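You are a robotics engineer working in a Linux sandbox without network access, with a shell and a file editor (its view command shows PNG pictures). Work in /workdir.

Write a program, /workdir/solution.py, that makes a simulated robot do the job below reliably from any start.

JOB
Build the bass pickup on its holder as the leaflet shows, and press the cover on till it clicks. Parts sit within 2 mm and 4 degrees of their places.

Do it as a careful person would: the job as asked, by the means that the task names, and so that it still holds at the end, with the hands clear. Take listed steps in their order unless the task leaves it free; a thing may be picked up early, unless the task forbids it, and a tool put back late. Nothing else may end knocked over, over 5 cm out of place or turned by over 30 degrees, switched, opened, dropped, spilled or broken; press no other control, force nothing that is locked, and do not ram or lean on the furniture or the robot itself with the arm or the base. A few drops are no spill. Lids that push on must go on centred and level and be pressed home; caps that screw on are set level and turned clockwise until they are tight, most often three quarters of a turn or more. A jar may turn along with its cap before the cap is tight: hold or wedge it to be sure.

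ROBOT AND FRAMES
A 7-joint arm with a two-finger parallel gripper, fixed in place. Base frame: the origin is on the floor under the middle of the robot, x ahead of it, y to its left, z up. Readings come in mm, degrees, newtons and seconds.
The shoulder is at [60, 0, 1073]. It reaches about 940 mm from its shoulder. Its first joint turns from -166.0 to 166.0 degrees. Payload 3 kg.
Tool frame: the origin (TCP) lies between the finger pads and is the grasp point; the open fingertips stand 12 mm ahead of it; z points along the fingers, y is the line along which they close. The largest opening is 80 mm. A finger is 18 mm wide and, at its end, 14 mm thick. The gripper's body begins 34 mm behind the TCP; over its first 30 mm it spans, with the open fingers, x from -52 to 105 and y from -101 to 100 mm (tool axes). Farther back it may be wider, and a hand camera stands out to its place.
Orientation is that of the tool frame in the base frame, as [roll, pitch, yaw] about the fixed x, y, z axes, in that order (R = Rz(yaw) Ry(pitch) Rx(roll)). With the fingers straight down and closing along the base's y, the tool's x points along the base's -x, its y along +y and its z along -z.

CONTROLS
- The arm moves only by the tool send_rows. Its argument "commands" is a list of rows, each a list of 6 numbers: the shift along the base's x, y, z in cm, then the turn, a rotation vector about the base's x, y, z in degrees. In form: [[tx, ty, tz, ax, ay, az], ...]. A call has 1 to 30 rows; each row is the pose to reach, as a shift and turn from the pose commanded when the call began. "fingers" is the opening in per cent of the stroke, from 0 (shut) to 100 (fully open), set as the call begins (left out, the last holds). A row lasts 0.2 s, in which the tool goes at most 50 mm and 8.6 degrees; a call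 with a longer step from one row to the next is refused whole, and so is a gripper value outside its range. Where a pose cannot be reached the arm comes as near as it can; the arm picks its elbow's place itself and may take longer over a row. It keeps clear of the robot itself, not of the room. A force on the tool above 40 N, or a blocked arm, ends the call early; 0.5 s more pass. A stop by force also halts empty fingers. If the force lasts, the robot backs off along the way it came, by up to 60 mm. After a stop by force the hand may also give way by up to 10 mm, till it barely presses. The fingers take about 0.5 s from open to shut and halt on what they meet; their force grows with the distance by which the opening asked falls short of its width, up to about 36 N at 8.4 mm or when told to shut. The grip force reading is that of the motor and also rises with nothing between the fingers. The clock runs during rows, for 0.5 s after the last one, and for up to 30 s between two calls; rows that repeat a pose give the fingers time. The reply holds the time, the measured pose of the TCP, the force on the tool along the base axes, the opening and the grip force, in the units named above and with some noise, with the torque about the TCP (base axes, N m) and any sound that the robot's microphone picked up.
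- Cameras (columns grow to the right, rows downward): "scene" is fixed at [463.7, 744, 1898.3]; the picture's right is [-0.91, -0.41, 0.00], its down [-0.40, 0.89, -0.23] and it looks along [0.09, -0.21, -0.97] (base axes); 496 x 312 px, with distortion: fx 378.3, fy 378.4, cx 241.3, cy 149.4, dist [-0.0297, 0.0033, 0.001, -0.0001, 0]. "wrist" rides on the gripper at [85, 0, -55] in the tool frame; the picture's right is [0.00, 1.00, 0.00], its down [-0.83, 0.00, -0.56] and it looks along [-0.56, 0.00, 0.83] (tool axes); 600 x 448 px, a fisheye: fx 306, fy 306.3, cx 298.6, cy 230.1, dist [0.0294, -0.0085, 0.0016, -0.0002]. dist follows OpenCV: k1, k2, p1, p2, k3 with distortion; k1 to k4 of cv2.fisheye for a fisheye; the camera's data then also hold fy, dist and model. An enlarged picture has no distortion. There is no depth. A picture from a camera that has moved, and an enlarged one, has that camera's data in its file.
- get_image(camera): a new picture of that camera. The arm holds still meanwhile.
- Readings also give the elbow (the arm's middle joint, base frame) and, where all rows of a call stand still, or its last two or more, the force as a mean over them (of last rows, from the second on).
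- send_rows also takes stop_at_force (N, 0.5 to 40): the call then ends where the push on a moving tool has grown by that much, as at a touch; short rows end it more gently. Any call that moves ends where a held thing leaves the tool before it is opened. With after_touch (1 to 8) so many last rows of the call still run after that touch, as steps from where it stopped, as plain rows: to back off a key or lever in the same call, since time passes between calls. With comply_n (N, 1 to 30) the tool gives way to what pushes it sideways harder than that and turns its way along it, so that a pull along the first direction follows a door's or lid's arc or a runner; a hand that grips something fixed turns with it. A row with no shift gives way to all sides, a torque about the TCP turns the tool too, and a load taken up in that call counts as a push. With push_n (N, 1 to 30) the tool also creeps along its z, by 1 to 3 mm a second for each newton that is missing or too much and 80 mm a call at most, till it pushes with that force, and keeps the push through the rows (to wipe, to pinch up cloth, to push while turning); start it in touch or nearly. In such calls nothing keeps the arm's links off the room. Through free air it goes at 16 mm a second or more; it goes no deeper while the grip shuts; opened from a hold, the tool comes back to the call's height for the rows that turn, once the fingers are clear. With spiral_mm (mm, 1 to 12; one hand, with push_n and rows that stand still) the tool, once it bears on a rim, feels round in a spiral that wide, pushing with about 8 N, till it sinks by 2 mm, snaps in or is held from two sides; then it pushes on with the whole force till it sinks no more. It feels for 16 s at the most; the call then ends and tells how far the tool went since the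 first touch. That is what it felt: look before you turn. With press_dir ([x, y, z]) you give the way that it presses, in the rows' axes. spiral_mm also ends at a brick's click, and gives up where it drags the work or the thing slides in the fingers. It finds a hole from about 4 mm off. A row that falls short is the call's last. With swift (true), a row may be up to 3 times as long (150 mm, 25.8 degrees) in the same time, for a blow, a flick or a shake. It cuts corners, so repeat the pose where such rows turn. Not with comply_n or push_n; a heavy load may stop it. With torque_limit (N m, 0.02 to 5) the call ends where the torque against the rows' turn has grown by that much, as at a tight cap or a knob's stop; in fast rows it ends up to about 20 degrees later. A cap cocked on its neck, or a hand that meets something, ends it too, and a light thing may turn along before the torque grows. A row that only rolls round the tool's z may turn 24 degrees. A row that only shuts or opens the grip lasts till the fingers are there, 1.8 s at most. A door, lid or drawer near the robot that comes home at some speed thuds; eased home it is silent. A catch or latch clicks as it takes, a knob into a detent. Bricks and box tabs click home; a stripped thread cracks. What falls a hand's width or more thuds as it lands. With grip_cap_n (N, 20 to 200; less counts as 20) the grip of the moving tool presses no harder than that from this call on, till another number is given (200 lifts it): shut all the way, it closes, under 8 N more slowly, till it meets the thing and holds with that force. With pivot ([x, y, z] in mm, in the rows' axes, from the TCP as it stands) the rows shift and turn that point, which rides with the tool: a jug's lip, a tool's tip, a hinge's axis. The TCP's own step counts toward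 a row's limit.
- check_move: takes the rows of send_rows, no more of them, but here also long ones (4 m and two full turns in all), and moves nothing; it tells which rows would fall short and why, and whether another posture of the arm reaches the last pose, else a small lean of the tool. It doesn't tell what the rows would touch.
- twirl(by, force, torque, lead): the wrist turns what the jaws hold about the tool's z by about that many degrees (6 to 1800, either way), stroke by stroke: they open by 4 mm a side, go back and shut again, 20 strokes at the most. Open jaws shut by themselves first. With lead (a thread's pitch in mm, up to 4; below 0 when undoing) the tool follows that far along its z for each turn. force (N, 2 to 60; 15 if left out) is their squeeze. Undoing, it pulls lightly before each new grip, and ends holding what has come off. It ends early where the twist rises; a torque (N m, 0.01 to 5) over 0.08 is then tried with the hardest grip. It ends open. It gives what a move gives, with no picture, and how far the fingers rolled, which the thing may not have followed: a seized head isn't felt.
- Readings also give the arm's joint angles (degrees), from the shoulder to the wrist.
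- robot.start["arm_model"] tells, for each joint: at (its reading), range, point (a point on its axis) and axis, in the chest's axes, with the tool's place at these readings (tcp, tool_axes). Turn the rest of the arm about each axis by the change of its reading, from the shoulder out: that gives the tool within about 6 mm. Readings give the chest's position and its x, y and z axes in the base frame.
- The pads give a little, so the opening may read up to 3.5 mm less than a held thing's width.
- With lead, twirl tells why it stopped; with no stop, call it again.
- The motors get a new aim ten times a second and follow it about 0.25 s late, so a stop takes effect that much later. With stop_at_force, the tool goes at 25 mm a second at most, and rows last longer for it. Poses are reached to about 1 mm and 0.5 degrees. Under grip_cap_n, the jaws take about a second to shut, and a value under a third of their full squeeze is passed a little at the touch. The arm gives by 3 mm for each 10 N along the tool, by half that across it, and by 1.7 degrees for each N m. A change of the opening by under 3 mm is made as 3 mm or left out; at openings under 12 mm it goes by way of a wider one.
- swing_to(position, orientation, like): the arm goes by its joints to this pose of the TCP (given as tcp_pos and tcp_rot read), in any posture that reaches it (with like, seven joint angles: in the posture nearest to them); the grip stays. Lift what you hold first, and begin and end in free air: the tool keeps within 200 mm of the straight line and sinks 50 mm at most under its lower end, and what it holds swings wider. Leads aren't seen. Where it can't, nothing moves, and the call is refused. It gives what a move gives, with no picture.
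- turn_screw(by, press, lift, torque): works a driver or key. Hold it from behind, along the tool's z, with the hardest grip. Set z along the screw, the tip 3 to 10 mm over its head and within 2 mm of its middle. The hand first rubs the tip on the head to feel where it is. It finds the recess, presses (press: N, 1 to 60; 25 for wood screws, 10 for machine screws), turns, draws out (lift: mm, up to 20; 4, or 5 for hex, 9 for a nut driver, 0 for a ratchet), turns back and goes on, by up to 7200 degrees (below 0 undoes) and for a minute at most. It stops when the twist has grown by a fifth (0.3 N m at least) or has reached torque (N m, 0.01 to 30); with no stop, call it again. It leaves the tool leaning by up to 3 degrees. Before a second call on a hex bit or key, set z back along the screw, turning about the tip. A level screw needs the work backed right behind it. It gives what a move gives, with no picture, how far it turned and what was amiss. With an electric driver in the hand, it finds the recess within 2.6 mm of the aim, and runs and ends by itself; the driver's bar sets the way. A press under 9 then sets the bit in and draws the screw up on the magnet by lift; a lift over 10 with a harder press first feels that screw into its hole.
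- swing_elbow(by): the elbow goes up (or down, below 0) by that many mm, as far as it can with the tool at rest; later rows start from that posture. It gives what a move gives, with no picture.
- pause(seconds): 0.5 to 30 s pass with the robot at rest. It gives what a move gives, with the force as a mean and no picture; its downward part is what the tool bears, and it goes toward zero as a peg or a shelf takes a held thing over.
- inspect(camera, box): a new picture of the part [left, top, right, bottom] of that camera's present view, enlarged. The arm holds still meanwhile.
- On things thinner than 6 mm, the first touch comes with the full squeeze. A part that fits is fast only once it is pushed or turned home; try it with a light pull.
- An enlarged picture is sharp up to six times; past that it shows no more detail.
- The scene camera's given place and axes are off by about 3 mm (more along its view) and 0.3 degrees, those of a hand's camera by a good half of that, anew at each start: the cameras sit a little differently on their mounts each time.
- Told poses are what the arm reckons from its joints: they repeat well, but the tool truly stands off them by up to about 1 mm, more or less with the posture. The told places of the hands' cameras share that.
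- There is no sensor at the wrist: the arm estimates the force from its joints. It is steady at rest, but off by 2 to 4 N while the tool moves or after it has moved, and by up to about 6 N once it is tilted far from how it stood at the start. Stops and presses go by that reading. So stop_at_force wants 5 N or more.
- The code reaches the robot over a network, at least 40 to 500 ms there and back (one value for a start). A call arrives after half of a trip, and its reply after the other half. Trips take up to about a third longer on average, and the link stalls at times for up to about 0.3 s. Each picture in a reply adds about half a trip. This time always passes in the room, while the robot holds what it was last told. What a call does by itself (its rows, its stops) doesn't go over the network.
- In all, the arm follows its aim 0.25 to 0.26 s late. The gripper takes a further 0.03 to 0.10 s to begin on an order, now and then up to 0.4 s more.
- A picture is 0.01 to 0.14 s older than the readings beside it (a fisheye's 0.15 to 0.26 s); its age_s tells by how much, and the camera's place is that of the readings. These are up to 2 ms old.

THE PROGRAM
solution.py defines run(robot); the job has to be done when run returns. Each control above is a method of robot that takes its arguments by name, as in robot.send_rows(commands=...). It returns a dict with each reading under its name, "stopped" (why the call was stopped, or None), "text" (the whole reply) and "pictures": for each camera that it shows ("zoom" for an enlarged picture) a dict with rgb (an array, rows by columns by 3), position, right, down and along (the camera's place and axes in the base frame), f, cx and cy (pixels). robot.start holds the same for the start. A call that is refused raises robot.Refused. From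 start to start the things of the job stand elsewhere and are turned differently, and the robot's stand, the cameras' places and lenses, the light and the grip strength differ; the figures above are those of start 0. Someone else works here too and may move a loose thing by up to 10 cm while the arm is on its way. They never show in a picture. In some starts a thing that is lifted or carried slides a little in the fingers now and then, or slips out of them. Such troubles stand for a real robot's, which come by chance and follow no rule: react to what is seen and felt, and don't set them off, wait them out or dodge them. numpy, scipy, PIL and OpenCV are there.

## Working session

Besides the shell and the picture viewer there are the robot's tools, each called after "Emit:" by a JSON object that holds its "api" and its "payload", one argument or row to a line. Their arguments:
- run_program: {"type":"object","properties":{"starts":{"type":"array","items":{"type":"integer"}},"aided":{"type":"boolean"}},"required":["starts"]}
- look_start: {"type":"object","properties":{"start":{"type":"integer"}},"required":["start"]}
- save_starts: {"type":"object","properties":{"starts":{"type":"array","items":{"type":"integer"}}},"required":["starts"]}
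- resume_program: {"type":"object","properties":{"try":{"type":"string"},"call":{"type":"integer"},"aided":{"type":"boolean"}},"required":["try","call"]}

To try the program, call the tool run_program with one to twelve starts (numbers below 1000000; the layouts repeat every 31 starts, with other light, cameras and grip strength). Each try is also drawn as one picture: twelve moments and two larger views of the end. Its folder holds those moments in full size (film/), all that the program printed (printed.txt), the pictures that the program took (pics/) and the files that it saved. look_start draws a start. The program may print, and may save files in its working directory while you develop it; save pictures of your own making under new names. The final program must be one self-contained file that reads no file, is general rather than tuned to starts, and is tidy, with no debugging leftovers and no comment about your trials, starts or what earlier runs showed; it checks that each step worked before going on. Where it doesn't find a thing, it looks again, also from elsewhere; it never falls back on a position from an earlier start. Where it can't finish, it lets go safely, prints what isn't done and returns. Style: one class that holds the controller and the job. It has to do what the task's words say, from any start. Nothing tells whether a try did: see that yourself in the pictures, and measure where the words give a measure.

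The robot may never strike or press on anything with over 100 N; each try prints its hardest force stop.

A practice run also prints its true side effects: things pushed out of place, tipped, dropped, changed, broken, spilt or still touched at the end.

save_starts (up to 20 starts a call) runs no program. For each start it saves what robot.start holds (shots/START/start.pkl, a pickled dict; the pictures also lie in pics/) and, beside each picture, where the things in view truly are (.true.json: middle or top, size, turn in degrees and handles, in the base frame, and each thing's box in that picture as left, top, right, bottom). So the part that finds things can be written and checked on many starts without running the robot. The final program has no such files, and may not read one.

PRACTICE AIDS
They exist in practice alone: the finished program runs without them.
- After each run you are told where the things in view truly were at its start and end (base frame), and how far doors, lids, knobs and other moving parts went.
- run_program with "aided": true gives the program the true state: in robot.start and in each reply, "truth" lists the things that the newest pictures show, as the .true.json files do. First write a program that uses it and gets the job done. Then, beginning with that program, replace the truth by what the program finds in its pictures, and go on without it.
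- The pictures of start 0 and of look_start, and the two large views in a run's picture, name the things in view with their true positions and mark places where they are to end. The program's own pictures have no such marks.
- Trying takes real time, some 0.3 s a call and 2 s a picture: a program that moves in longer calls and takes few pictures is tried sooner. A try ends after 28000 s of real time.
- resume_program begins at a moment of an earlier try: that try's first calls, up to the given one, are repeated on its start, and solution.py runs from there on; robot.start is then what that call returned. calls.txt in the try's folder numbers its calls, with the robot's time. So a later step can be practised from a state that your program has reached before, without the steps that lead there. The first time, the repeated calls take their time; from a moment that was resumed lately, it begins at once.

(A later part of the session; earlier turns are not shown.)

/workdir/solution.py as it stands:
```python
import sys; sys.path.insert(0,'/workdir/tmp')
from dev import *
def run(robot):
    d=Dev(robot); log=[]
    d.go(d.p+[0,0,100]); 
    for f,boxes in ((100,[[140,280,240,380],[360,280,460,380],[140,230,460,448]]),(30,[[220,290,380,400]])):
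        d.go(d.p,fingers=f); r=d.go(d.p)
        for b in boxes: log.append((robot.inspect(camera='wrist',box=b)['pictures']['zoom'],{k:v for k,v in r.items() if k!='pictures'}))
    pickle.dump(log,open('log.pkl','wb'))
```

View /workdir/tmp/a.png

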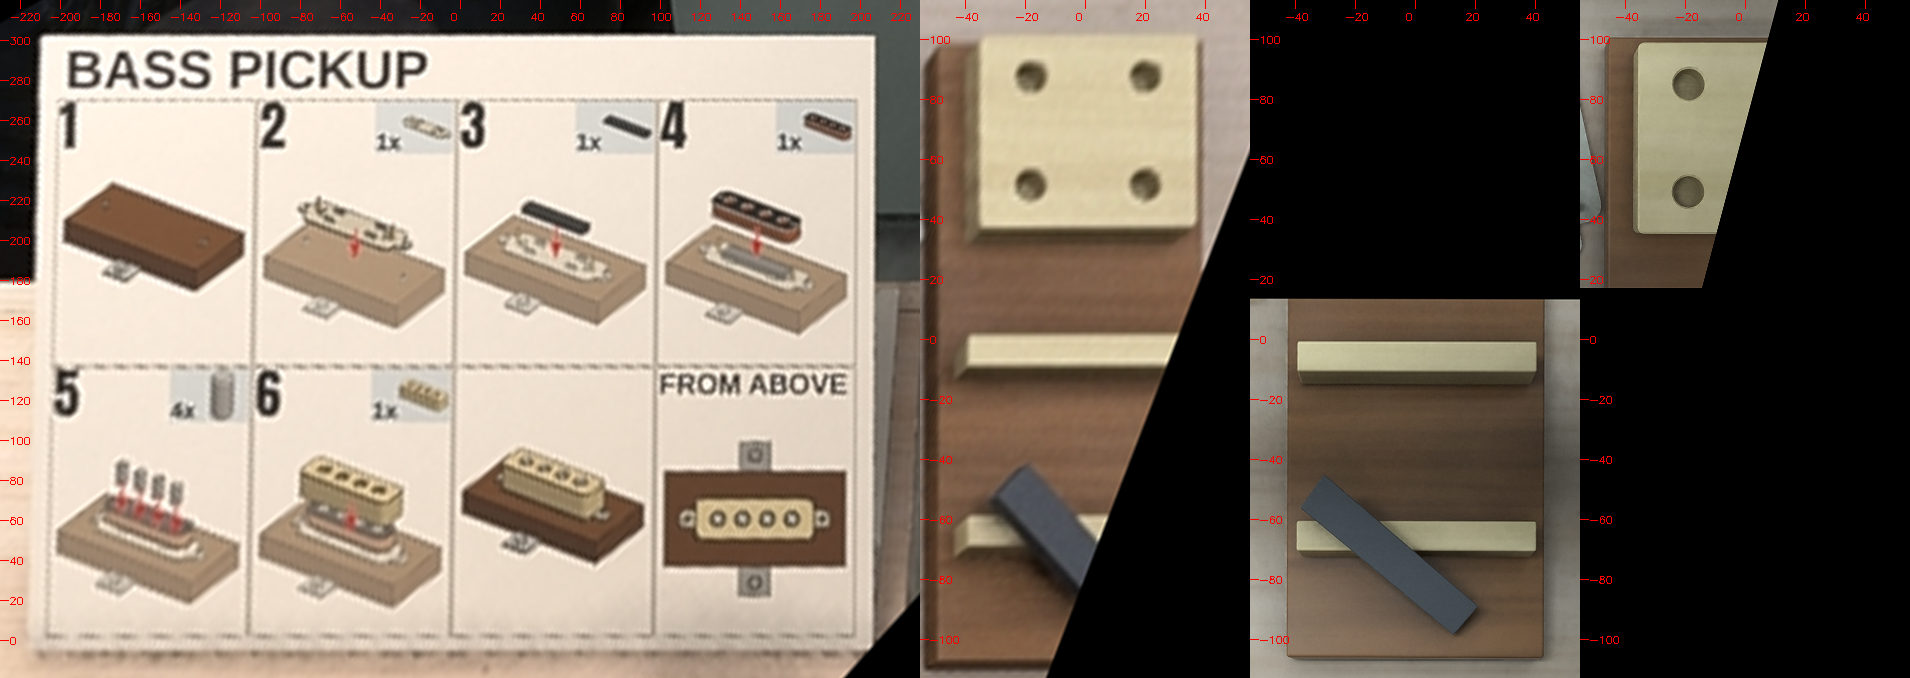

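```bash
cd /workdir; ls; ls tmp runs | head -100; wc -l tmp/*.py solution.py
```

```text
pics
runs
shots
solution.py
start0
tmp
runs:
002_start1
004_start4
005_start10
006_start29
007_start10
008_start10
009_start13
009_start41
009_start44
009_start48
009_start49
009_start53
009_start54
009_start55

tmp:
__pycache__
a.png
b.png
ba.pkl
ba.py
dev.py
fing.py
fing2.py
kin.py
leaf.py
leaf2.py
m_scene0.png
m_scene1.png
m_scene2.png
m_scene3.png
m_wrist0.png
m_wrist1.png
mk.py
mont.py
ortho.py
ov.py
truths.py
vis.py
   93 tmp/ba.py
   40 tmp/dev.py
   22 tmp/fing.py
   41 tmp/fing2.py
   46 tmp/kin.py
   22 tmp/leaf.py
   15 tmp/leaf2.py
   12 tmp/mk.py
   25 tmp/mont.py
   15 tmp/ortho.py
   11 tmp/ov.py
   19 tmp/truths.py
   98 tmp/vis.py
    9 solution.py
  468 total
```

```bash
cd /workdir; cat tmp/vis.py; cat tmp/kin.py
```

```text
from types import SimpleNamespace as Record
import cv2, numpy as np
from scipy.spatial.transform import Rotation
UP=np.array([0.,0,1])
def unit(v): return v/np.maximum(np.linalg.norm(v,axis=-1,keepdims=True),1e-12)
def pose(p=(0,0,0),turn=(0,0,0)):
    T=np.eye(4); T[:3,:3]=Rotation.from_rotvec(turn,degrees=True).as_matrix(); T[:3,3]=p; return T
def apply(T,P): return P@T[:3,:3].T+T[:3,3]
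inv=np.linalg.inv
def nudged(T,d):
    """shift by d[:3], turn by d[3:] (deg) about own origin, base axes"""
    N=pose((0,0,0),d[3:])@T; N[:3,3]=T[:3,3]+d[:3]; return N
def line(a,b,n1,n2,step=2.):
    a,b=np.array(a,float),np.array(b,float); n=max(2,int(np.linalg.norm(b-a)/step+.37))
    s=(np.arange(n)[:,None]+.5)/n
    return np.hstack([a+s*(b-a),np.tile(np.r_[unit(b-a),n1,n2],(n,1))])
def arc(x,y,z,r,a0=0,a1=360,up=1,out=1,step=1.5):
    n=max(2,int(np.radians(abs(a1-a0))*r/step+.37)); a=np.radians(a0+(a1-a0)*(np.arange(n)+.5)/n)
    d=np.c_[np.cos(a),np.sin(a),0*a]
    return np.c_[[x,y,z]+r*d,np.cross(UP,d),np.tile(UP*up,(n,1)),d*out]
def rim(hx,hy,z,r=0.,up=1,x=0,y=0,step=2.):
    E=[]; g=max(r,.4)
    for s in (1,-1):
        E+=[line((x-hx+g,y+s*hy,z),(x+hx-g,y+s*hy,z),UP*up,(0,s,0),step)] if hx-g>1 else []
        E+=[line((x+s*hx,y-hy+g,z),(x+s*hx,y+hy-g,z),UP*up,(s,0,0),step)] if hy-g>1 else []
    if r>2:
        for k,(sx,sy) in enumerate([(1,1),(-1,1),(-1,-1),(1,-1)]): E.append(arc(x+sx*(hx-r),y+sy*(hy-r),z,r,90*k,90*k+90,up,step=step))
    return np.vstack(E)
def model(edges,boxes,rods=()):
    b=np.array(boxes,float).reshape(-1,3,2)
    return Record(edges=np.vstack(edges),mid=b.mean(2),half=(b[...,1]-b[...,0])/2,rods=rods)
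def project(v,P):
    Q=(P-v.T[:3,3])@v.T[:3,:3]
    return Q[...,:2]/np.maximum(Q[...,2:],1)*v.f+v.c,Q[...,2]
def mkview(z,mount=np.eye(4)):
    T=np.eye(4); T[:3,:3]=Rotation.from_matrix(np.array([z['right'],z['down'],z['along']]).T).as_matrix(); T[:3,3]=z['position']
    img=z['rgb'].astype('f4')@np.array([[.33,1.1,.55],[.34,-1.1,.55],[.33,0,-1.1]],'f4')
    return Record(T=T@mount,T0=T,f=z['f'],c=np.array([z['cx'],z['cy']]),img=cv2.GaussianBlur(img,(0,0),.7),rgb=z['rgb'])
def hidden(P,eye,m,shrink):
    d=eye-P; d=np.where(abs(d)<1e-9,1e-9,d)[:,None]; o=m.mid-P[:,None]; h=np.maximum(m.half-shrink,0)/abs(d)
    near=(o/d-h).max(2); far=(o/d+h).min(2)
    return ((near<far)&(far>0)&(near<1)).any(1)
def all_edges(m,T,v):
    eye=apply(inv(T),v.T[:3,3]); E=[m.edges]
    for x,y,z0,z1,r in m.rods:
        to=unit((eye-[x,y,0])*[1,1,0]); side=np.cross(UP,to)*r
        E+=[line(np.add((x,y,z0),s*side),np.add((x,y,z1),s*side),to,to,1.2) for s in (1,-1)]
    return np.vstack(E),eye
def outline(m,T,v,cover=(),mask=False):
    E,eye=all_edges(m,T,v); d=unit(eye-E[:,:3])
    ok=(np.maximum((E[:,6:9]*d).sum(1),(E[:,9:12]*d).sum(1))>.08)&(abs((E[:,3:6]*d).sum(1))<.97)&~hidden(E[:,:3]+d*.3,eye,m,.35)
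    P=apply(T,E[:,:3]); uv,depth=project(v,P)
    ok&=(depth>20)&(uv>4).all(1)&(uv<np.array(v.img.shape[1::-1])-5).all(1)
    for c,Tc in cover:
        Ti=inv(Tc); ok[ok]=~hidden(apply(Ti,P[ok]),apply(Ti,v.T[:3,3]),c,-.5)
    if mask: return ok
    return P[ok],E[ok,3:6]@T[:3,:3].T
def find_edges(v,P,D,reach_mm):
    uv,depth=project(v,P); t=unit(project(v,P+D*.1)[0]-uv); n=t[:,::-1]*[1,-1]
    # mm per pixel across the edge
    N=unit(np.cross(D,P-v.T[:3,3])); gain=((project(v,P+N*.1)[0]-uv)*n).sum(1)*10
    n=n*np.sign(gain)[:,None]; gain=abs(gain)
    reach=max(reach_mm*np.median(gain),2.); step=max(.5,reach/12); s=np.arange(-np.ceil(reach/step)-2,np.ceil(reach/step)+3)*step
    taps=np.array([-2,-1,0,1,2])*np.clip(np.median(gain)*.3,.7,2)
    g=(uv[:,None,None]+n[:,None,None]*s[:,None,None]+t[:,None,None]*taps[:,None]).astype('f4').reshape(len(P),-1,2)
    prof=cv2.remap(v.img,g,None,cv2.INTER_LINEAR,borderMode=cv2.BORDER_REPLICATE).reshape(len(P),len(s),5,3).mean(2)
    G=np.linalg.norm(prof[:,2:]-prof[:,:-2],axis=2)/(2*step)
    a,b,c=G[:,:-2],G[:,1:-1],G[:,2:]
    off=s[2:-2]+step*np.clip(.5*(a-c)/np.minimum(a-2*b+c,-1e-6),-.5,.5)
    strength=np.where((b>=a)&(b>c),b*b/(b*b+9),0)
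    return N,off/gain[:,None],strength,gain
def fit(m,T,views,reaches=(3,2,1.2,.8,.5),sigma=(20,20,20,20,20,20),cover=(),T0=None):
    T0=T if T0 is None else T0; W=np.diag(1/np.square(sigma))
    for reach in reaches:
        rows=[]
        for v in views:
            P,D=outline(m,T,v,cover)
            if len(P)>3:
                N,off,st,gain=find_edges(v,P,D,reach)
                rows.append((np.c_[N,np.radians(np.cross(P-T[:3,3],N))],off,st,gain))
        if not rows: return T,0.
        d=np.zeros(6); e=np.r_[T[:3,3]-T0[:3,3],Rotation.from_matrix(T[:3,:3]@T0[:3,:3].T).as_rotvec(degrees=True)]
        for soft in (.6,.45,.3,.25):
            A=W.copy(); b=-W@e; good=[]
            for J,off,st,gain in rows:
                sc=np.maximum(reach*soft,.6/gain)[:,None]; r=off-(J@d)[:,None]
                w=st/(1+(r/sc)**2)**2; k=w.argmax(1); i=np.arange(len(k)); good.append(w[i,k])
                w=w[i,k]/sc[:,0]**2*.1
                A+=J.T@(J*w[:,None]); b+=J.T@(w*off[i,k])
            d=np.linalg.solve(A,b)
        T=nudged(T,d)
    return T,float(np.concatenate(good).mean())
def draw(v,items,cover=(),sc=1,crop=None):
    im=cv2.resize(v.rgb[:,:,::-1],None,fx=sc,fy=sc,interpolation=cv2.INTER_CUBIC); U=[]
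    for m,T in items:
        P,D=outline(m,T,v,cover); uv=(project(v,P)[0]+.5)*sc-.5; U.append(uv)
        for u in uv: cv2.circle(im,(int(u[0]*16),int(u[1]*16)),14,(255,0,255),-1,cv2.LINE_AA,4)
    return im
from vis import *
def rodrigues(a,q):
    K=np.cross(np.eye(3),a); return np.eye(3)+np.sin(q)[:,None,None]*K+(1-np.cos(q))[:,None,None]*(K@K)
class Arm:
    def __init__(s,start):
        m=start['arm_model']; s.q0=np.array(m['at']); s.limits=np.array(m['range']); base=np.array(start['chest position'])
        s.point=np.array(m['point'])+base; s.axis=unit(np.array(m['axis']))
        s.T0=np.eye(4); s.T0[:3,:3]=Rotation.from_matrix(np.array(m['tool_axes']).T).as_matrix(); s.T0[:3,3]=m['tcp']+base
        S,E,W,F=s.point[[1,3,4,6]]; a=s.axis; out=unit(F-W-a[6]*((F-W)@a[6]))
        b=[]
        b+=[(1,S+a[2]*d,60) for d in (60,120,170)]+[(2,S+a[2]*220,58)]
        b+=[(2,E+a[3]*d,58) for d in (-52,0,52)]+[(2,(S+a[2]*240+E)/2+a[3]*d,55) for d in (-30,30)]
        b+=[(3,(W-a[4]*310+E)/2+a[3]*d,55) for d in (-30,30)]+[(4,W-a[4]*d,56) for d in (290,245,200)]
        b+=[(4,W-a[4]*d+a[5]*e,r) for d,e,r in SIDE]+[(4,W,56)]
        b+=[(5,W+out*d,50) for d in (44,88)]+[(5,W+out*88+a[6]*d,46) for d in (-35,45,80)]
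        s.link=np.array([x[0] for x in b]); s.ball=np.array([np.r_[x[1],1] for x in b]); s.radius=np.array([x[2] for x in b])
    def frames(s,q):
        q=np.radians(np.atleast_2d(q)-s.q0); T=np.tile(np.eye(4),(len(q),1,1)); out=[]
        for i in range(7):
            M=np.tile(np.eye(4),(len(q),1,1)); M[:,:3,:3]=R=rodrigues(s.axis[i],q[:,i]); M[:,:3,3]=s.point[i]-R@s.point[i]
            T=T@M; out.append(T)
        return np.stack(out,1)
    def tool(s,q): return s.frames(q)[:,6]@s.T0
    def balls(s,q): return np.einsum('nkij,kj->nki',s.frames(q)[:,s.link,:3],s.ball)
    def solve(s,goal,q,free=(1,1,1,1,1,1,1),rounds=25):
        q=np.array(q,float)
        for k in range(rounds):
            F=s.frames(q); T=F[:,6]@s.T0
            e=np.c_[(goal[:,:3,3]-T[:,:3,3])/300,Rotation.from_matrix(goal[:,:3,:3]@T[:,:3,:3].transpose(0,2,1)).as_rotvec()]
            a=np.einsum('nkij,kj->nki',F[:,:,:3,:3],s.axis); p=np.einsum('nkij,kj->nki',F[:,:,:3,:3],s.point)+F[:,:,:3,3]
            J=np.concatenate([np.cross(a,T[:,None,:3,3]-p)/300,a],2).transpose(0,2,1)*free
            d=(J.transpose(0,2,1)@np.linalg.solve(J@J.transpose(0,2,1)+np.eye(6)*(1e-4+.05*(e*e).sum(1))[:,None,None],e[...,None]))[...,0]
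            q+=np.degrees(d/np.maximum(1,abs(d).max(1,keepdims=True)/.5))
            q[:,3]=np.maximum(q[:,3],30)
        q[:,6]=(q[:,6]-s.limits[6].mean()+180)%360-180+s.limits[6].mean()
        return q,np.linalg.norm(e,axis=1)*300
    def postures(s,goals,rolls=(-80,-55,-30,0,30,55,80)):
        G=np.repeat(goals,len(rolls),0); r=np.tile(rolls,len(goals)); v=G[:,:3,3]-s.point[0]
        az=np.degrees(np.arctan2(v[:,1],v[:,0])); q=np.c_[az-.45*r,0*r+30,r,0*r+85,-.3*r,0*r+70,0*r]
        T=s.tool(q); q[:,6]=np.degrees(np.arctan2((G[:,:3,0]*T[:,:3,1]).sum(1),(G[:,:3,0]*T[:,:3,0]).sum(1)))
        q,e=s.solve(G,q,(1,1,0,1,1,1,1))
        return q,e
SIDE=[(150,45,45),(100,65,38),(50,75,42),(0,70,50)]
def sdf(P,m,T):
    Q=abs(apply(inv(T),P)[...,None,:]-m.mid)-m.half
    return (np.linalg.norm(np.maximum(Q,0),axis=-1)+np.minimum(Q.max(-1),0)).min(-1)
```

```bash
cd /workdir; cat tmp/ba.py tmp/fing2.py tmp/dev.py tmp/truths.py tmp/leaf.py tmp/mk.py tmp/ov.py solution.py; ls shots/0 shots/0/pics; cat shots/0/pics/*scene*.true.json | head -60
```

```text
import sys,pickle; sys.path.insert(0,'/workdir/tmp')
from vis import *
def plate(p):
    t=p['t']; E=[]
    for z,up in ((t,1),(0,-1)):
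        b=rim(p['hx'],p['hy'],z,p['r'],up); e=rim(p['ex'],p['ey'],z,p['er'],up)
        E+=[b[abs(b[:,1])>7.3],e[abs(e[:,0])>47.4]]
    B=[(-44.5,44.5,-16.5,16.5,0,t),(-56,56,-5,5,0,t)]
    for s in (1,-1):
        E+=[arc(s*p['holex'],0,t,p['holer'],out=-1,step=.8),rim(p['tt'],p['etw'],p['tz'],x=s*p['etx'],step=1.2),arc(s*p['postx'],0,p['postz'],p['tipr'],step=.8)]
        B+=[(s*39-1.2,s*39+1.2,-1.2,1.2,t,15.5),(s*33.5-.8,s*33.5+.8,-4,4,t,5.5)]
        for k in (1,-1):
            E+=[rim(p['tl'],p['tt'],p['tz'],x=s*p['tx'],y=k*p['ty'],step=1.2)]; B+=[(s*21.5-5,s*21.5+5,k*7.7-.8,k*7.7+.8,t,5.5)]
    return model(E,B,[(s*p['postx'],0,2,13,p['postr']) for s in (1,-1)])
def coil(p):
    E=[rim(p['hx'],p['hy'],p['h'],p['r']),rim(p['hx'],p['hy'],0,p['r'],-1),rim(p['hx'],p['hy'],p['h']-p['fl'],p['r'],-1)]
    E+=[arc(k*p['pitch'],0,p['h'],p['holer'],out=-1) for k in (-1.5,-.5,.5,1.5)]+[arc(s*p['sx'],0,p['h'],p['sr'],out=-1,step=1) for s in (1,-1)]
    return model(E,[(-34,34,-12.5,12.5,0,14),(-43,43,-4,4,0,14),(-40,40,-9.5,9.5,0,14)])
def cover(p):
    E=[rim(p['hx']-p['ch'],p['hy']-p['ch'],p['h'],p['r']-p['ch']),rim(p['hx'],p['hy'],0,p['r'],-1),rim(p['hx'],p['hy'],p['h']-p['ch'],p['r'],1)]
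    E+=[arc(k*p['pitch'],0,p['h'],p['holer'],out=-1) for k in (-1.5,-.5,.5,1.5)]
    return model(E,[(-41,41,-15.5,15.5,0,22.5),(-46,46,-10.5,10.5,0,22.5)])
def mag(p): return model([rim(p['hx'],p['hy'],p['h'],step=1.5),rim(p['hx'],p['hy'],0,up=-1,step=1.5)],[(-32,32,-6,6,0,6)])
def pole(p): return model([arc(0,0,p['h'],p['tr'],step=.8),arc(0,0,p['bz'],p['r'],up=-1,step=.8)],[(-3.3,3.3,-3.3,3.3,0,19)],[(0,0,1,18,p['r'])])
def holder(p):
    E=[rim(p['hx'],p['hy'],p['h'],1.5,step=3),rim(p['bx'],p['by'],0,1.5,-1,step=3)]
    B=[(-70,70,-36,36,0,19)]
    for s in (1,-1):
        E+=[arc(s*p['pinx'],0,p['pinz'],p['tipr'],step=.4)]
        t=rim(p['tw'],p['tl'],p['tz'],y=s*p['ty']); E+=[t[abs(t[:,1])>37]]
    return model(E,B,[(s*p['pinx'],0,22.5,26,p['pinr']) for s in (1,-1)])
M={'plate':(plate,dict(t=2,hx=46.5,hy=16.5,r=6,ex=58,ey=6.5,er=5,holex=52,holer=2.1,tt=.8,etw=4,tz=6,etx=33.5,postx=39,postz=16,tipr=.8,tl=5,tx=21.5,ty=7.7,postr=1.5),pose([571,236,900],[0,0,12])),
'coil':(coil,dict(hx=43,hy=12.5,h=14,r=10,fl=1.5,pitch=19,holer=5.25,sx=39,sr=2.1),pose([476,572,900],[0,0,87])),
'cover':(cover,dict(hx=46,hy=15.5,h=23,r=6,ch=.5,pitch=19,holer=5.5),pose([402,343,900],[0,0,72])),
'mag':(mag,dict(hx=32,hy=6,h=6),None),
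'pole':(pole,dict(h=19,tr=4.2,bz=.5,r=4.75),pose([490,484,900])),
'holder':(holder,dict(hx=70,hy=36,h=21.3,bx=70,by=36,pinx=52,pinz=29,tipr=.6,pinr=1.5,tw=11,tl=11,tz=3,ty=47),pose([488,314,900],[0,0,90]))}
if __name__=='__main__':
    JS=float(sys.argv[2])
    L=pickle.load(open('runs/008_start10/log.pkl','rb'))+pickle.load(open('runs/005_start10/log.pkl','rb'))*int(sys.argv[1])
    V={k:[mkview(l[1]) for l in L if l[0].split('_')[0]==k] for k in M}
    T={}
    for k,(f,p,T0) in M.items():
        if T0 is None:
            c=[fit(f(p),pose([415,173,919],[0,0,52])@pose([0,0,0],[a,b,0])@pose([0,0,-3]),V[k],(6,4,3,2,1.5,1)) for a in (-10,0,10) for b in (-15,15)]
            T[k],s=max(c,key=lambda x:x[1])
        else: T[k],s=fit(f(p),T0,V[k],(4,3,2,1.5,1),(5,5,5,.01,.01,5))
        print(k,T[k][:3,3].round(1),s)
    mount=np.zeros(7); jit={k:[np.zeros(3) for v in V[k]] for k in M}
    def setv():
        for k in M:
            for v,j in zip(V[k],jit[k]): v.T=pose(j)@v.T0@pose(mount[:3],mount[3:6]); v.f=v.__dict__.setdefault('f0',v.f)*(1+mount[6]/100)
    for it,reach in enumerate([2.5,2,1.5,1.2,1,.8,.7,.6,.5,.5]+[.45]*25):
        setv(); names=[('m',i) for i in range(7)]
        for k,(f,p,_) in M.items(): names+=[(k,i) for i in range(6)]+[(k,a) for a in p]+[(k,'j',n,i) for n in range(len(V[k])) for i in range(3)]
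        ix={n:i for i,n in enumerate(names)}; A=np.zeros((len(ix),)*2); b=np.zeros(len(ix)); rms={}
        for k,(f,p,_) in M.items():
            m=f(p); ms={a:f({**p,a:p[a]+1e-5}) for a in p}
            for n,v in enumerate(V[k]):
                ok=outline(m,T[k],v,mask=True); P,D=outline(m,T[k],v)
                if len(P)<4: continue
                N,off,st,gain=find_edges(v,P,D,reach); sc=np.maximum(reach*.4,.6/gain)[:,None]
                w=st/(1+(off/sc)**2)**2; kk=w.argmax(1); i=np.arange(len(kk)); r=off[i,kk]; w=w[i,kk]; rms.setdefault(k,[]).append(w.mean())
                w=w/sc[:,0]**2
                J=np.zeros((len(P),len(ix)))
                J[:,[ix[k,i] for i in range(6)]]=np.c_[N,np.radians(np.cross(P-T[k][:3,3],N))]
                Nc=N@v.T[:3,:3]; J[:,:6]=-np.c_[Nc,np.radians(np.cross(apply(inv(v.T),P),Nc))]
                J[:,[ix[k,'j',n,i] for i in range(3)]]=-N
                J[:,6]=(Nc[:,:2]*apply(inv(v.T),P)[:,:2]).sum(1)/100
                E0=all_edges(m,T[k],v)[0]
                for a in p:
                    E1=all_edges(ms[a],T[k],v)[0]
                    if len(E1)==len(E0): J[:,ix[k,a]]=(((E1-E0)[ok,:3]@T[k][:3,:3].T)*N).sum(1)/1e-5
                A+=J.T@(J*w[:,None]); b+=J.T@(w*r)
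        for n,i in ix.items():
            if n[0]=='m': A[i,i]+=.1
            elif n[1]=='j': A[i,i]+=1/JS**2; b[i]-=jit[n[0]][n[2]][n[3]]/JS**2
            elif n[1] in (3,4) and n[0]!='mag': A[i,i]+=1e9
            elif n==('pole',5): A[i,i]+=1e6
            elif isinstance(n[1],str): A[i,i]+=1e7 if it<5 else 10
            else: A[i,i]+=.01
        d=np.linalg.solve(A,b); mount+=d[:7]
        for k,(f,p,_) in M.items():
            T[k]=nudged(T[k],d[[ix[k,i] for i in range(6)]])
            for a in p: p[a]+=d[ix[k,a]]
            for n in range(len(V[k])): jit[k][n]=jit[k][n]+d[[ix[k,'j',n,i] for i in range(3)]]
        if it%8==0: print(it,mount.round(2),{k:round(np.mean(x),2) for k,x in rms.items()})
    setv()
    for k,(f,p,_) in M.items(): print(k,T[k][:3,3].round(2),{a:round(float(x),2) for a,x in p.items()},'jit',np.std(jit[k],0).round(2))
    pickle.dump((mount,T,{k:M[k][1] for k in M}),open('tmp/ba.pkl','wb'))
    sel=[('holder',7),('holder',3),('holder',4)]
    ims=[draw(V[k][n],[(M[k][0](M[k][1]),T[k])]) for k,n in sel]
    cv2.imwrite('tmp/a.png',np.vstack([np.hstack(ims[i:i+3]) for i in range(0,3,3)]))
import sys,pickle,glob; sys.path.insert(0,'/workdir/tmp')
from fing import *
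X=np.array([1.,0,0])
def pads(p,w):
    E=[]
    for s in (1,-1):
        y=lambda d:s*(w/2+d)
        E+=[line((p['xa'],y(p['ya']),-4.5),(p['xa'],y(p['ya']),7),X,X,.6),line((7,y(p['yb']),p['zb']),(-7,y(p['yb']),p['zb']),X,X,.6),
            line((p['xc'],y(1),11.2),(p['xe'],y(9),11.2),X,X,.6),line((p['xd'],y(.7),p['zb']),(p['xd'],y(7.5),p['zb']),X,X,.6),line((p['xa'],y(.7),p['zb']),(p['xa'],y(9),p['zb']),X,X,.6),
            line((p['xa'],y(p['yi']),-5),(p['xa'],y(p['yi']),0),X,X,.6),line((p['xd'],y(p['yi']),-5),(p['xd'],y(p['yi']),0),X,X,.6)]
    return model(E,[(0,0,0,0,0,0)])
p=dict(xa=8.8,ya=9.33,yb=8.24,zb=-5.6,xc=6.5,xe=6.7,xd=-8.68,yi=-.1)
D=[load(f) for f in sorted(glob.glob('runs/009*/log.pkl'))]
for V in D:
    for v in V[:3]: v.w=80.
    V[3].w=24.
T=[]
for V in D:
    c=[fit(pads(p,80),pose([a*.55+.83*e,b,a*.83-.55*e]),V[:2],(3,2,1.5,1,.6),(3,3,3,.2,.2,.2),T0=np.eye(4)) for a in (-2,0,2) for b in (-2.5,0,2.5) for e in (-2,2)]
    t,s=max(c,key=lambda x:x[1]); T.append(t); print(t[:3,3].round(2),round(s,2),sum(x[1]>s-.02 for x in c),Rotation.from_matrix(t[:3,:3]).as_rotvec(degrees=True).round(2))
for reach in [1,1,.8,.6,.5,.4,.4,.3,.3,.3,.3,.3]:
    n=len(p)+3*len(D); A=np.zeros((n,n)); b=np.zeros(n); sc_=[]
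    for k,V in enumerate(D):
        for v in V:
            m=pads(p,v.w); ok=outline(m,T[k],v,mask=True); P,Dd=outline(m,T[k],v)
            N,off,st,gain=find_edges(v,P,Dd,reach); sc=np.maximum(reach*.4,.6/gain)[:,None]
            w=st/(1+(off/sc)**2)**2; kk=w.argmax(1); i=np.arange(len(kk)); r=off[i,kk]; w=w[i,kk]; sc_.append(w.mean())
            J=np.zeros((len(P),n)); J[:,len(p)+3*k:len(p)+3*k+3]=N
            for j,a in enumerate(p): J[:,j]=((pads({**p,a:p[a]+1e-5},v.w).edges-m.edges)[ok,:3]*N).sum(1)/1e-5
            A+=J.T@(J*w[:,None]); b+=J.T@(w*r)
        s=slice(len(p)+3*k,len(p)+3*k+3); A[s,s]+=np.eye(3)*.05; b[s]-=T[k][:3,3]*.05
    A[0,0]+=1e4
    d=np.linalg.solve(A,b)
    for j,a in enumerate(p): p[a]+=d[j]
    for k in range(len(D)): T[k][:3,3]+=d[len(p)+3*k:][:3]
print({a:round(float(x),2) for a,x in p.items()},np.mean(sc_))
for k,V in enumerate(D):
    print(T[k][:3,3].round(2),(V[0].T[:3,3]-T[k][:3,3]).round(2),[(np.round(fit(pads(p,U[0].w),T[k],U,(1,.6,.4),(3,3,3,.2,.2,.2))[0][:3,3]-T[k][:3,3],2)).tolist() for U in (V[:2],V[2:3],V[3:])])
print(np.mean([t[:3,3] for t in T],0))
ims=[draw(v,[(pads(p,v.w),T[k])]) for k in (1,) for v in (D[k][0],D[k][2],D[k][3])]
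cv2.imwrite('tmp/a.png',np.hstack(ims))
import numpy as np, time, pickle
from scipy.spatial.transform import Rotation as Rot
def rot_of(r): return Rot.from_euler('xyz',r['tcp_rot'],degrees=True).as_matrix()
def down(yaw,pitch=0,roll=0):
    # tool x points to heading yaw; pitch about tool y
    R=Rot.from_euler('z',yaw,degrees=True).as_matrix()@np.diag([1.,-1,-1])
    return R@Rot.from_euler('yx',[pitch,roll],degrees=True).as_matrix()
class Dev:
    def __init__(s,robot):
        s.r=robot; s.last=robot.start; s.p=np.array(s.last['tcp_pos']); s.R=rot_of(s.last); s.log=[]
    def go(s,p,R=None,step=45,**kw):
        p=np.array(p,float); R=s.R if R is None else R
        d=p-s.p; rv=Rot.from_matrix(R@s.R.T).as_rotvec(degrees=True)
        n=int(max(1,np.ceil(np.linalg.norm(d)/step),np.ceil(np.linalg.norm(rv)/8)))
        rows=[[*(d*k/n/10),*(rv*k/n)] for k in range(1,n+1)]
        t=time.time()
        s.last=s.r.send_rows(commands=[[float(v) for v in r] for r in rows],**kw)
        s.p=p; s.R=R
        l=s.last
        if getattr(s,'loud',0): print('go',p.round(1),'->',l['tcp_pos'],l['tcp_rot'],l['force'],l['grip_width'],l['stopped'],l['joint angles'],list(l.get('pictures',{})),round(time.time()-t,1))
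        return s.last
    def zoom(s,P,half,name):
        # zoom on world point P; half = half width in wrist px
        c=s.cam()
        v=np.array(P)-c[0]; v=c[1].T@v
        th=np.arctan2(np.hypot(v[0],v[1]),v[2]); td=th*(1+0.0294*th**2-0.0085*th**4)
        u=np.array([298.6,230.1])+306*td*v[:2]/np.hypot(v[0],v[1])
        box=[u[0]-half,u[1]-half*.747,u[0]+half,u[1]+half*.747]
        t=time.time()
        r=s.r.inspect(camera='wrist',box=[int(round(b)) for b in np.clip(box,0,[600,448,600,448])])
        z=r["pictures"]["zoom"]
        s.log.append((name,z,{k:r.get(k) for k in ['tcp_pos','tcp_rot','truth','grip_width']})); pickle.dump(s.log,open('log.pkl','wb'))
        return z
    def cam(s):
        R=rot_of(s.last); p=np.array(s.last['tcp_pos'])
        C=np.array([[0,1,0],[-.827,0,-.562],[-.562,0,.827]]).T
        return p+R@np.array([85,0,-55.]),R@C
    def view(s,P,yaw,dist,pitch=0,off=0):
        R=down(yaw,pitch); a=np.radians(34.2+off); d=R@np.array([-np.sin(a),0,np.cos(a)])
        return np.array(P)-d*dist-R@np.array([85,0,-55.]),R
import json,os,pickle,numpy as np
def truths():
    out={}
    for s in sorted(int(x) for x in os.listdir('/workdir/shots')):
        T=out.setdefault(s%31,[])
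        for c in ['scene','wrist']:
            f=f'/workdir/shots/{s}/pics/000_{c}.true.json'
            if os.path.exists(f):
                for t in json.load(open(f))['things']:
                    if 'size' in t and not any(u['name']==t['name'] and np.linalg.norm(np.subtract(u['centre'],t['centre']))<5 for u in T): T.append(t)
    return out
if __name__=='__main__':
  for s,T in truths().items():
    o=[]
    for t in T:
        if t['name'] in('pickup baseplate','bar magnet','wound coil','pole piece','pickup cover'):
            v=np.array(t['centre'][:2])-[60,0]; r=np.hypot(*v)
            if r>760: o.append(f"{t['name']} r={r:.0f} rel={(t['yaw']-np.degrees(np.arctan2(v[1],v[0]))+90)%180-90:.0f}")
    print(s,o)
import sys,pickle,json; sys.path.insert(0,'/workdir/tmp')
from vis import *
def loadpic(f):
    z=json.load(open(f+'.json')); z={k:(np.array(v) if isinstance(v,list) else v) for k,v in z.items()}; z['rgb']=cv2.imread(f+'.png')[:,:,::-1].copy(); return z
def hit(v,uv,z):
    d=v.T[:3,:3]@np.r_[(np.array(uv)-v.c)/v.f,1]; return v.T[:3,3]+d*(z-v.T[2,3])/d[2]
def rect(v,T,x0,x1,y0,y1,s):
    X,Y=np.meshgrid(np.arange(x0,x1,1/s),np.arange(y1,y0,-1/s)); uv=project(v,apply(T,np.dstack([X,Y,0*X])))[0].astype('f4')
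    im=cv2.remap(v.rgb[:,:,::-1],uv,None,cv2.INTER_CUBIC)
    for x in range(x0//20*20+20,x1,20): cv2.line(im,(int((x-x0)*s),0),(int((x-x0)*s),8),(0,0,255)); cv2.putText(im,str(x),(int((x-x0)*s)-10,20),0,.35,(0,0,255))
    for y in range(y0//20*20+20,y1,20): cv2.line(im,(0,int((y1-y)*s)),(8,int((y1-y)*s)),(0,0,255)); cv2.putText(im,str(y),(9,int((y1-y)*s)+4),0,.35,(0,0,255))
    return im
if __name__=='__main__':
    v=mkview(loadpic('runs/004_start4/pics/001_zoom'))
    for uv,z in [((249,15),1165),((584,256),1165),((149,240),900),((422,467),900)]: print(hit(v,np.array(uv)/1.5,z).round(1))
    a=np.degrees(np.arctan2(265,186)); T=pose([505,304.5,900],[0,0,180])@pose([0,0,0],[a,0,0])
    im=rect(v,T,-230,230,-20,345,2)
    mount=pickle.load(open('tmp/ba.pkl','rb'))[0]
    v=mkview(loadpic('runs/004_start4/pics/007_zoom'))
    im2=rect(v,pose([372,427,917],[0,0,177]),-60,60,-115,115,4)
    im=cv2.copyMakeBorder(im,0,im2.shape[0]-im.shape[0],0,0,0)
    cv2.imwrite('tmp/a.png',np.hstack([im,im2]))
import sys,cv2,numpy as np
# mk.py out ncols scale files...
out=sys.argv[1]; nc=int(sys.argv[2]); sc=float(sys.argv[3])
ims=[]
for f in sys.argv[4:]:
    im=cv2.imread(f); im=cv2.resize(im,None,fx=sc,fy=sc,interpolation=cv2.INTER_CUBIC if sc>1 else cv2.INTER_AREA)
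    cv2.putText(im,f.split('/')[-1][:-4],(3,14),0,0.5,(0,0,255),1)
    ims.append(im)
H=max(i.shape[0] for i in ims);W=max(i.shape[1] for i in ims)
ims=[cv2.copyMakeBorder(i,0,H-i.shape[0],0,W-i.shape[1],0) for i in ims]
while len(ims)%nc: ims.append(ims[0]*0)
cv2.imwrite(out,np.vstack([np.hstack(ims[i:i+nc]) for i in range(0,len(ims),nc)]))
from kin import *
import pickle
from leaf import loadpic
L=pickle.load(open('/workdir/runs/006_start29/log.pkl','rb')); st=pickle.load(open('/workdir/shots/29/start.pkl','rb')); A=Arm(st)
ims=[]
for z,q,A in [(loadpic('/workdir/runs/006_start29/pics/018_scene'),L[-1][1]['joint angles'],A)]+[(d['pictures']['scene'],d['joint angles'],Arm(d)) for d in [pickle.load(open(f'/workdir/shots/{s}/start.pkl','rb')) for s in (24,10)]]:
    v=mkview(z); im=z['rgb'][:,:,::-1].copy(); uv,d=project(v,A.balls(q)[0])
    for u,dd,r in zip(uv,d,A.radius): cv2.circle(im,tuple(np.int32(u)),int(r*v.f/dd),(255,0,255))
    ims.append(im)
print(A.tool(q)[0,:3,3], Arm(st).tool(L[-1][1]['joint angles'])[0,:3,3],L[-1][1]['tcp_pos'])
a=cv2.imread('/workdir/tmp/a.png'); b=np.hstack(ims); b=cv2.resize(b,(a.shape[1],int(b.shape[0]*a.shape[1]/b.shape[1]))); cv2.imwrite('/workdir/tmp/a.png',np.vstack([a,b]))
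import sys; sys.path.insert(0,'/workdir/tmp')
from dev import *
def run(robot):
    d=Dev(robot); log=[]
    d.go(d.p+[0,0,100]); 
    for f,boxes in ((100,[[140,280,240,380],[360,280,460,380],[140,230,460,448]]),(30,[[220,290,380,400]])):
        d.go(d.p,fingers=f); r=d.go(d.p)
        for b in boxes: log.append((robot.inspect(camera='wrist',box=b)['pictures']['zoom'],{k:v for k,v in r.items() if k!='pictures'}))
    pickle.dump(log,open('log.pkl','wb'))
shots/0:
pics
start.pkl

shots/0/pics:
000_scene.json
000_scene.png
000_scene.true.json
000_wrist.json
000_wrist.png
000_wrist.true.json
{"time_s": 0.0, "things": [{"name": "pickup baseplate", "centre": [411.0, 430.0, 925.0], "size": [116.0, 33.0, 16.0], "yaw": -70.0, "tilt": 0, "foot_top_z": [917.0, 933.0], "box": [298, 116, 312, 158]}, {"name": "bar magnet", "centre": [650.0, 438.0, 903.0], "size": [64.0, 12.0, 6.0], "yaw": -113.0, "tilt": 0, "foot_top_z": [900.0, 906.0], "box": [214, 97, 234, 115]}, {"name": "wound coil", "centre": [713.0, 399.0, 907.0], "size": [86.0, 25.0, 14.0], "yaw": -5.0, "tilt": 0, "foot_top_z": [900.0, 914.0], "box": [194, 74, 223, 95]}, {"name": "pole piece", "centre": [566.0, 560.0, 915.0], "size": [10.0, 10.0, 19.0], "yaw": -12.0, "tilt": 0, "foot_top_z": [906.0, 925.0]}, {"name": "pole piece", "centre": [479.0, 411.0, 909.0], "size": [10.0, 10.0, 19.0], "yaw": 117.0, "tilt": 0, "foot_top_z": [900.0, 919.0]}, {"name": "pole piece", "centre": [470.0, 560.0, 909.0], "size": [10.0, 10.0, 19.0], "yaw": -60.0, "tilt": 0, "foot_top_z": [900.0, 919.0]}, {"name": "pickup cover", "centre": [720.0, 517.0, 912.0], "size": [92.0, 31.0, 23.0], "yaw": 18.0, "tilt": 0, "foot_top_z": [900.0, 923.0], "box": [170, 112, 205, 128]}, {"name": "leaflet", "centre": [555.0, 258.0, 1033.0], "size": [420.0, 193.0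, 265.0], "yaw": 180.0, "tilt": 0, "foot_top_z": [900.0, 1165.0], "box": [200, -17, 392, 123]}]}
```

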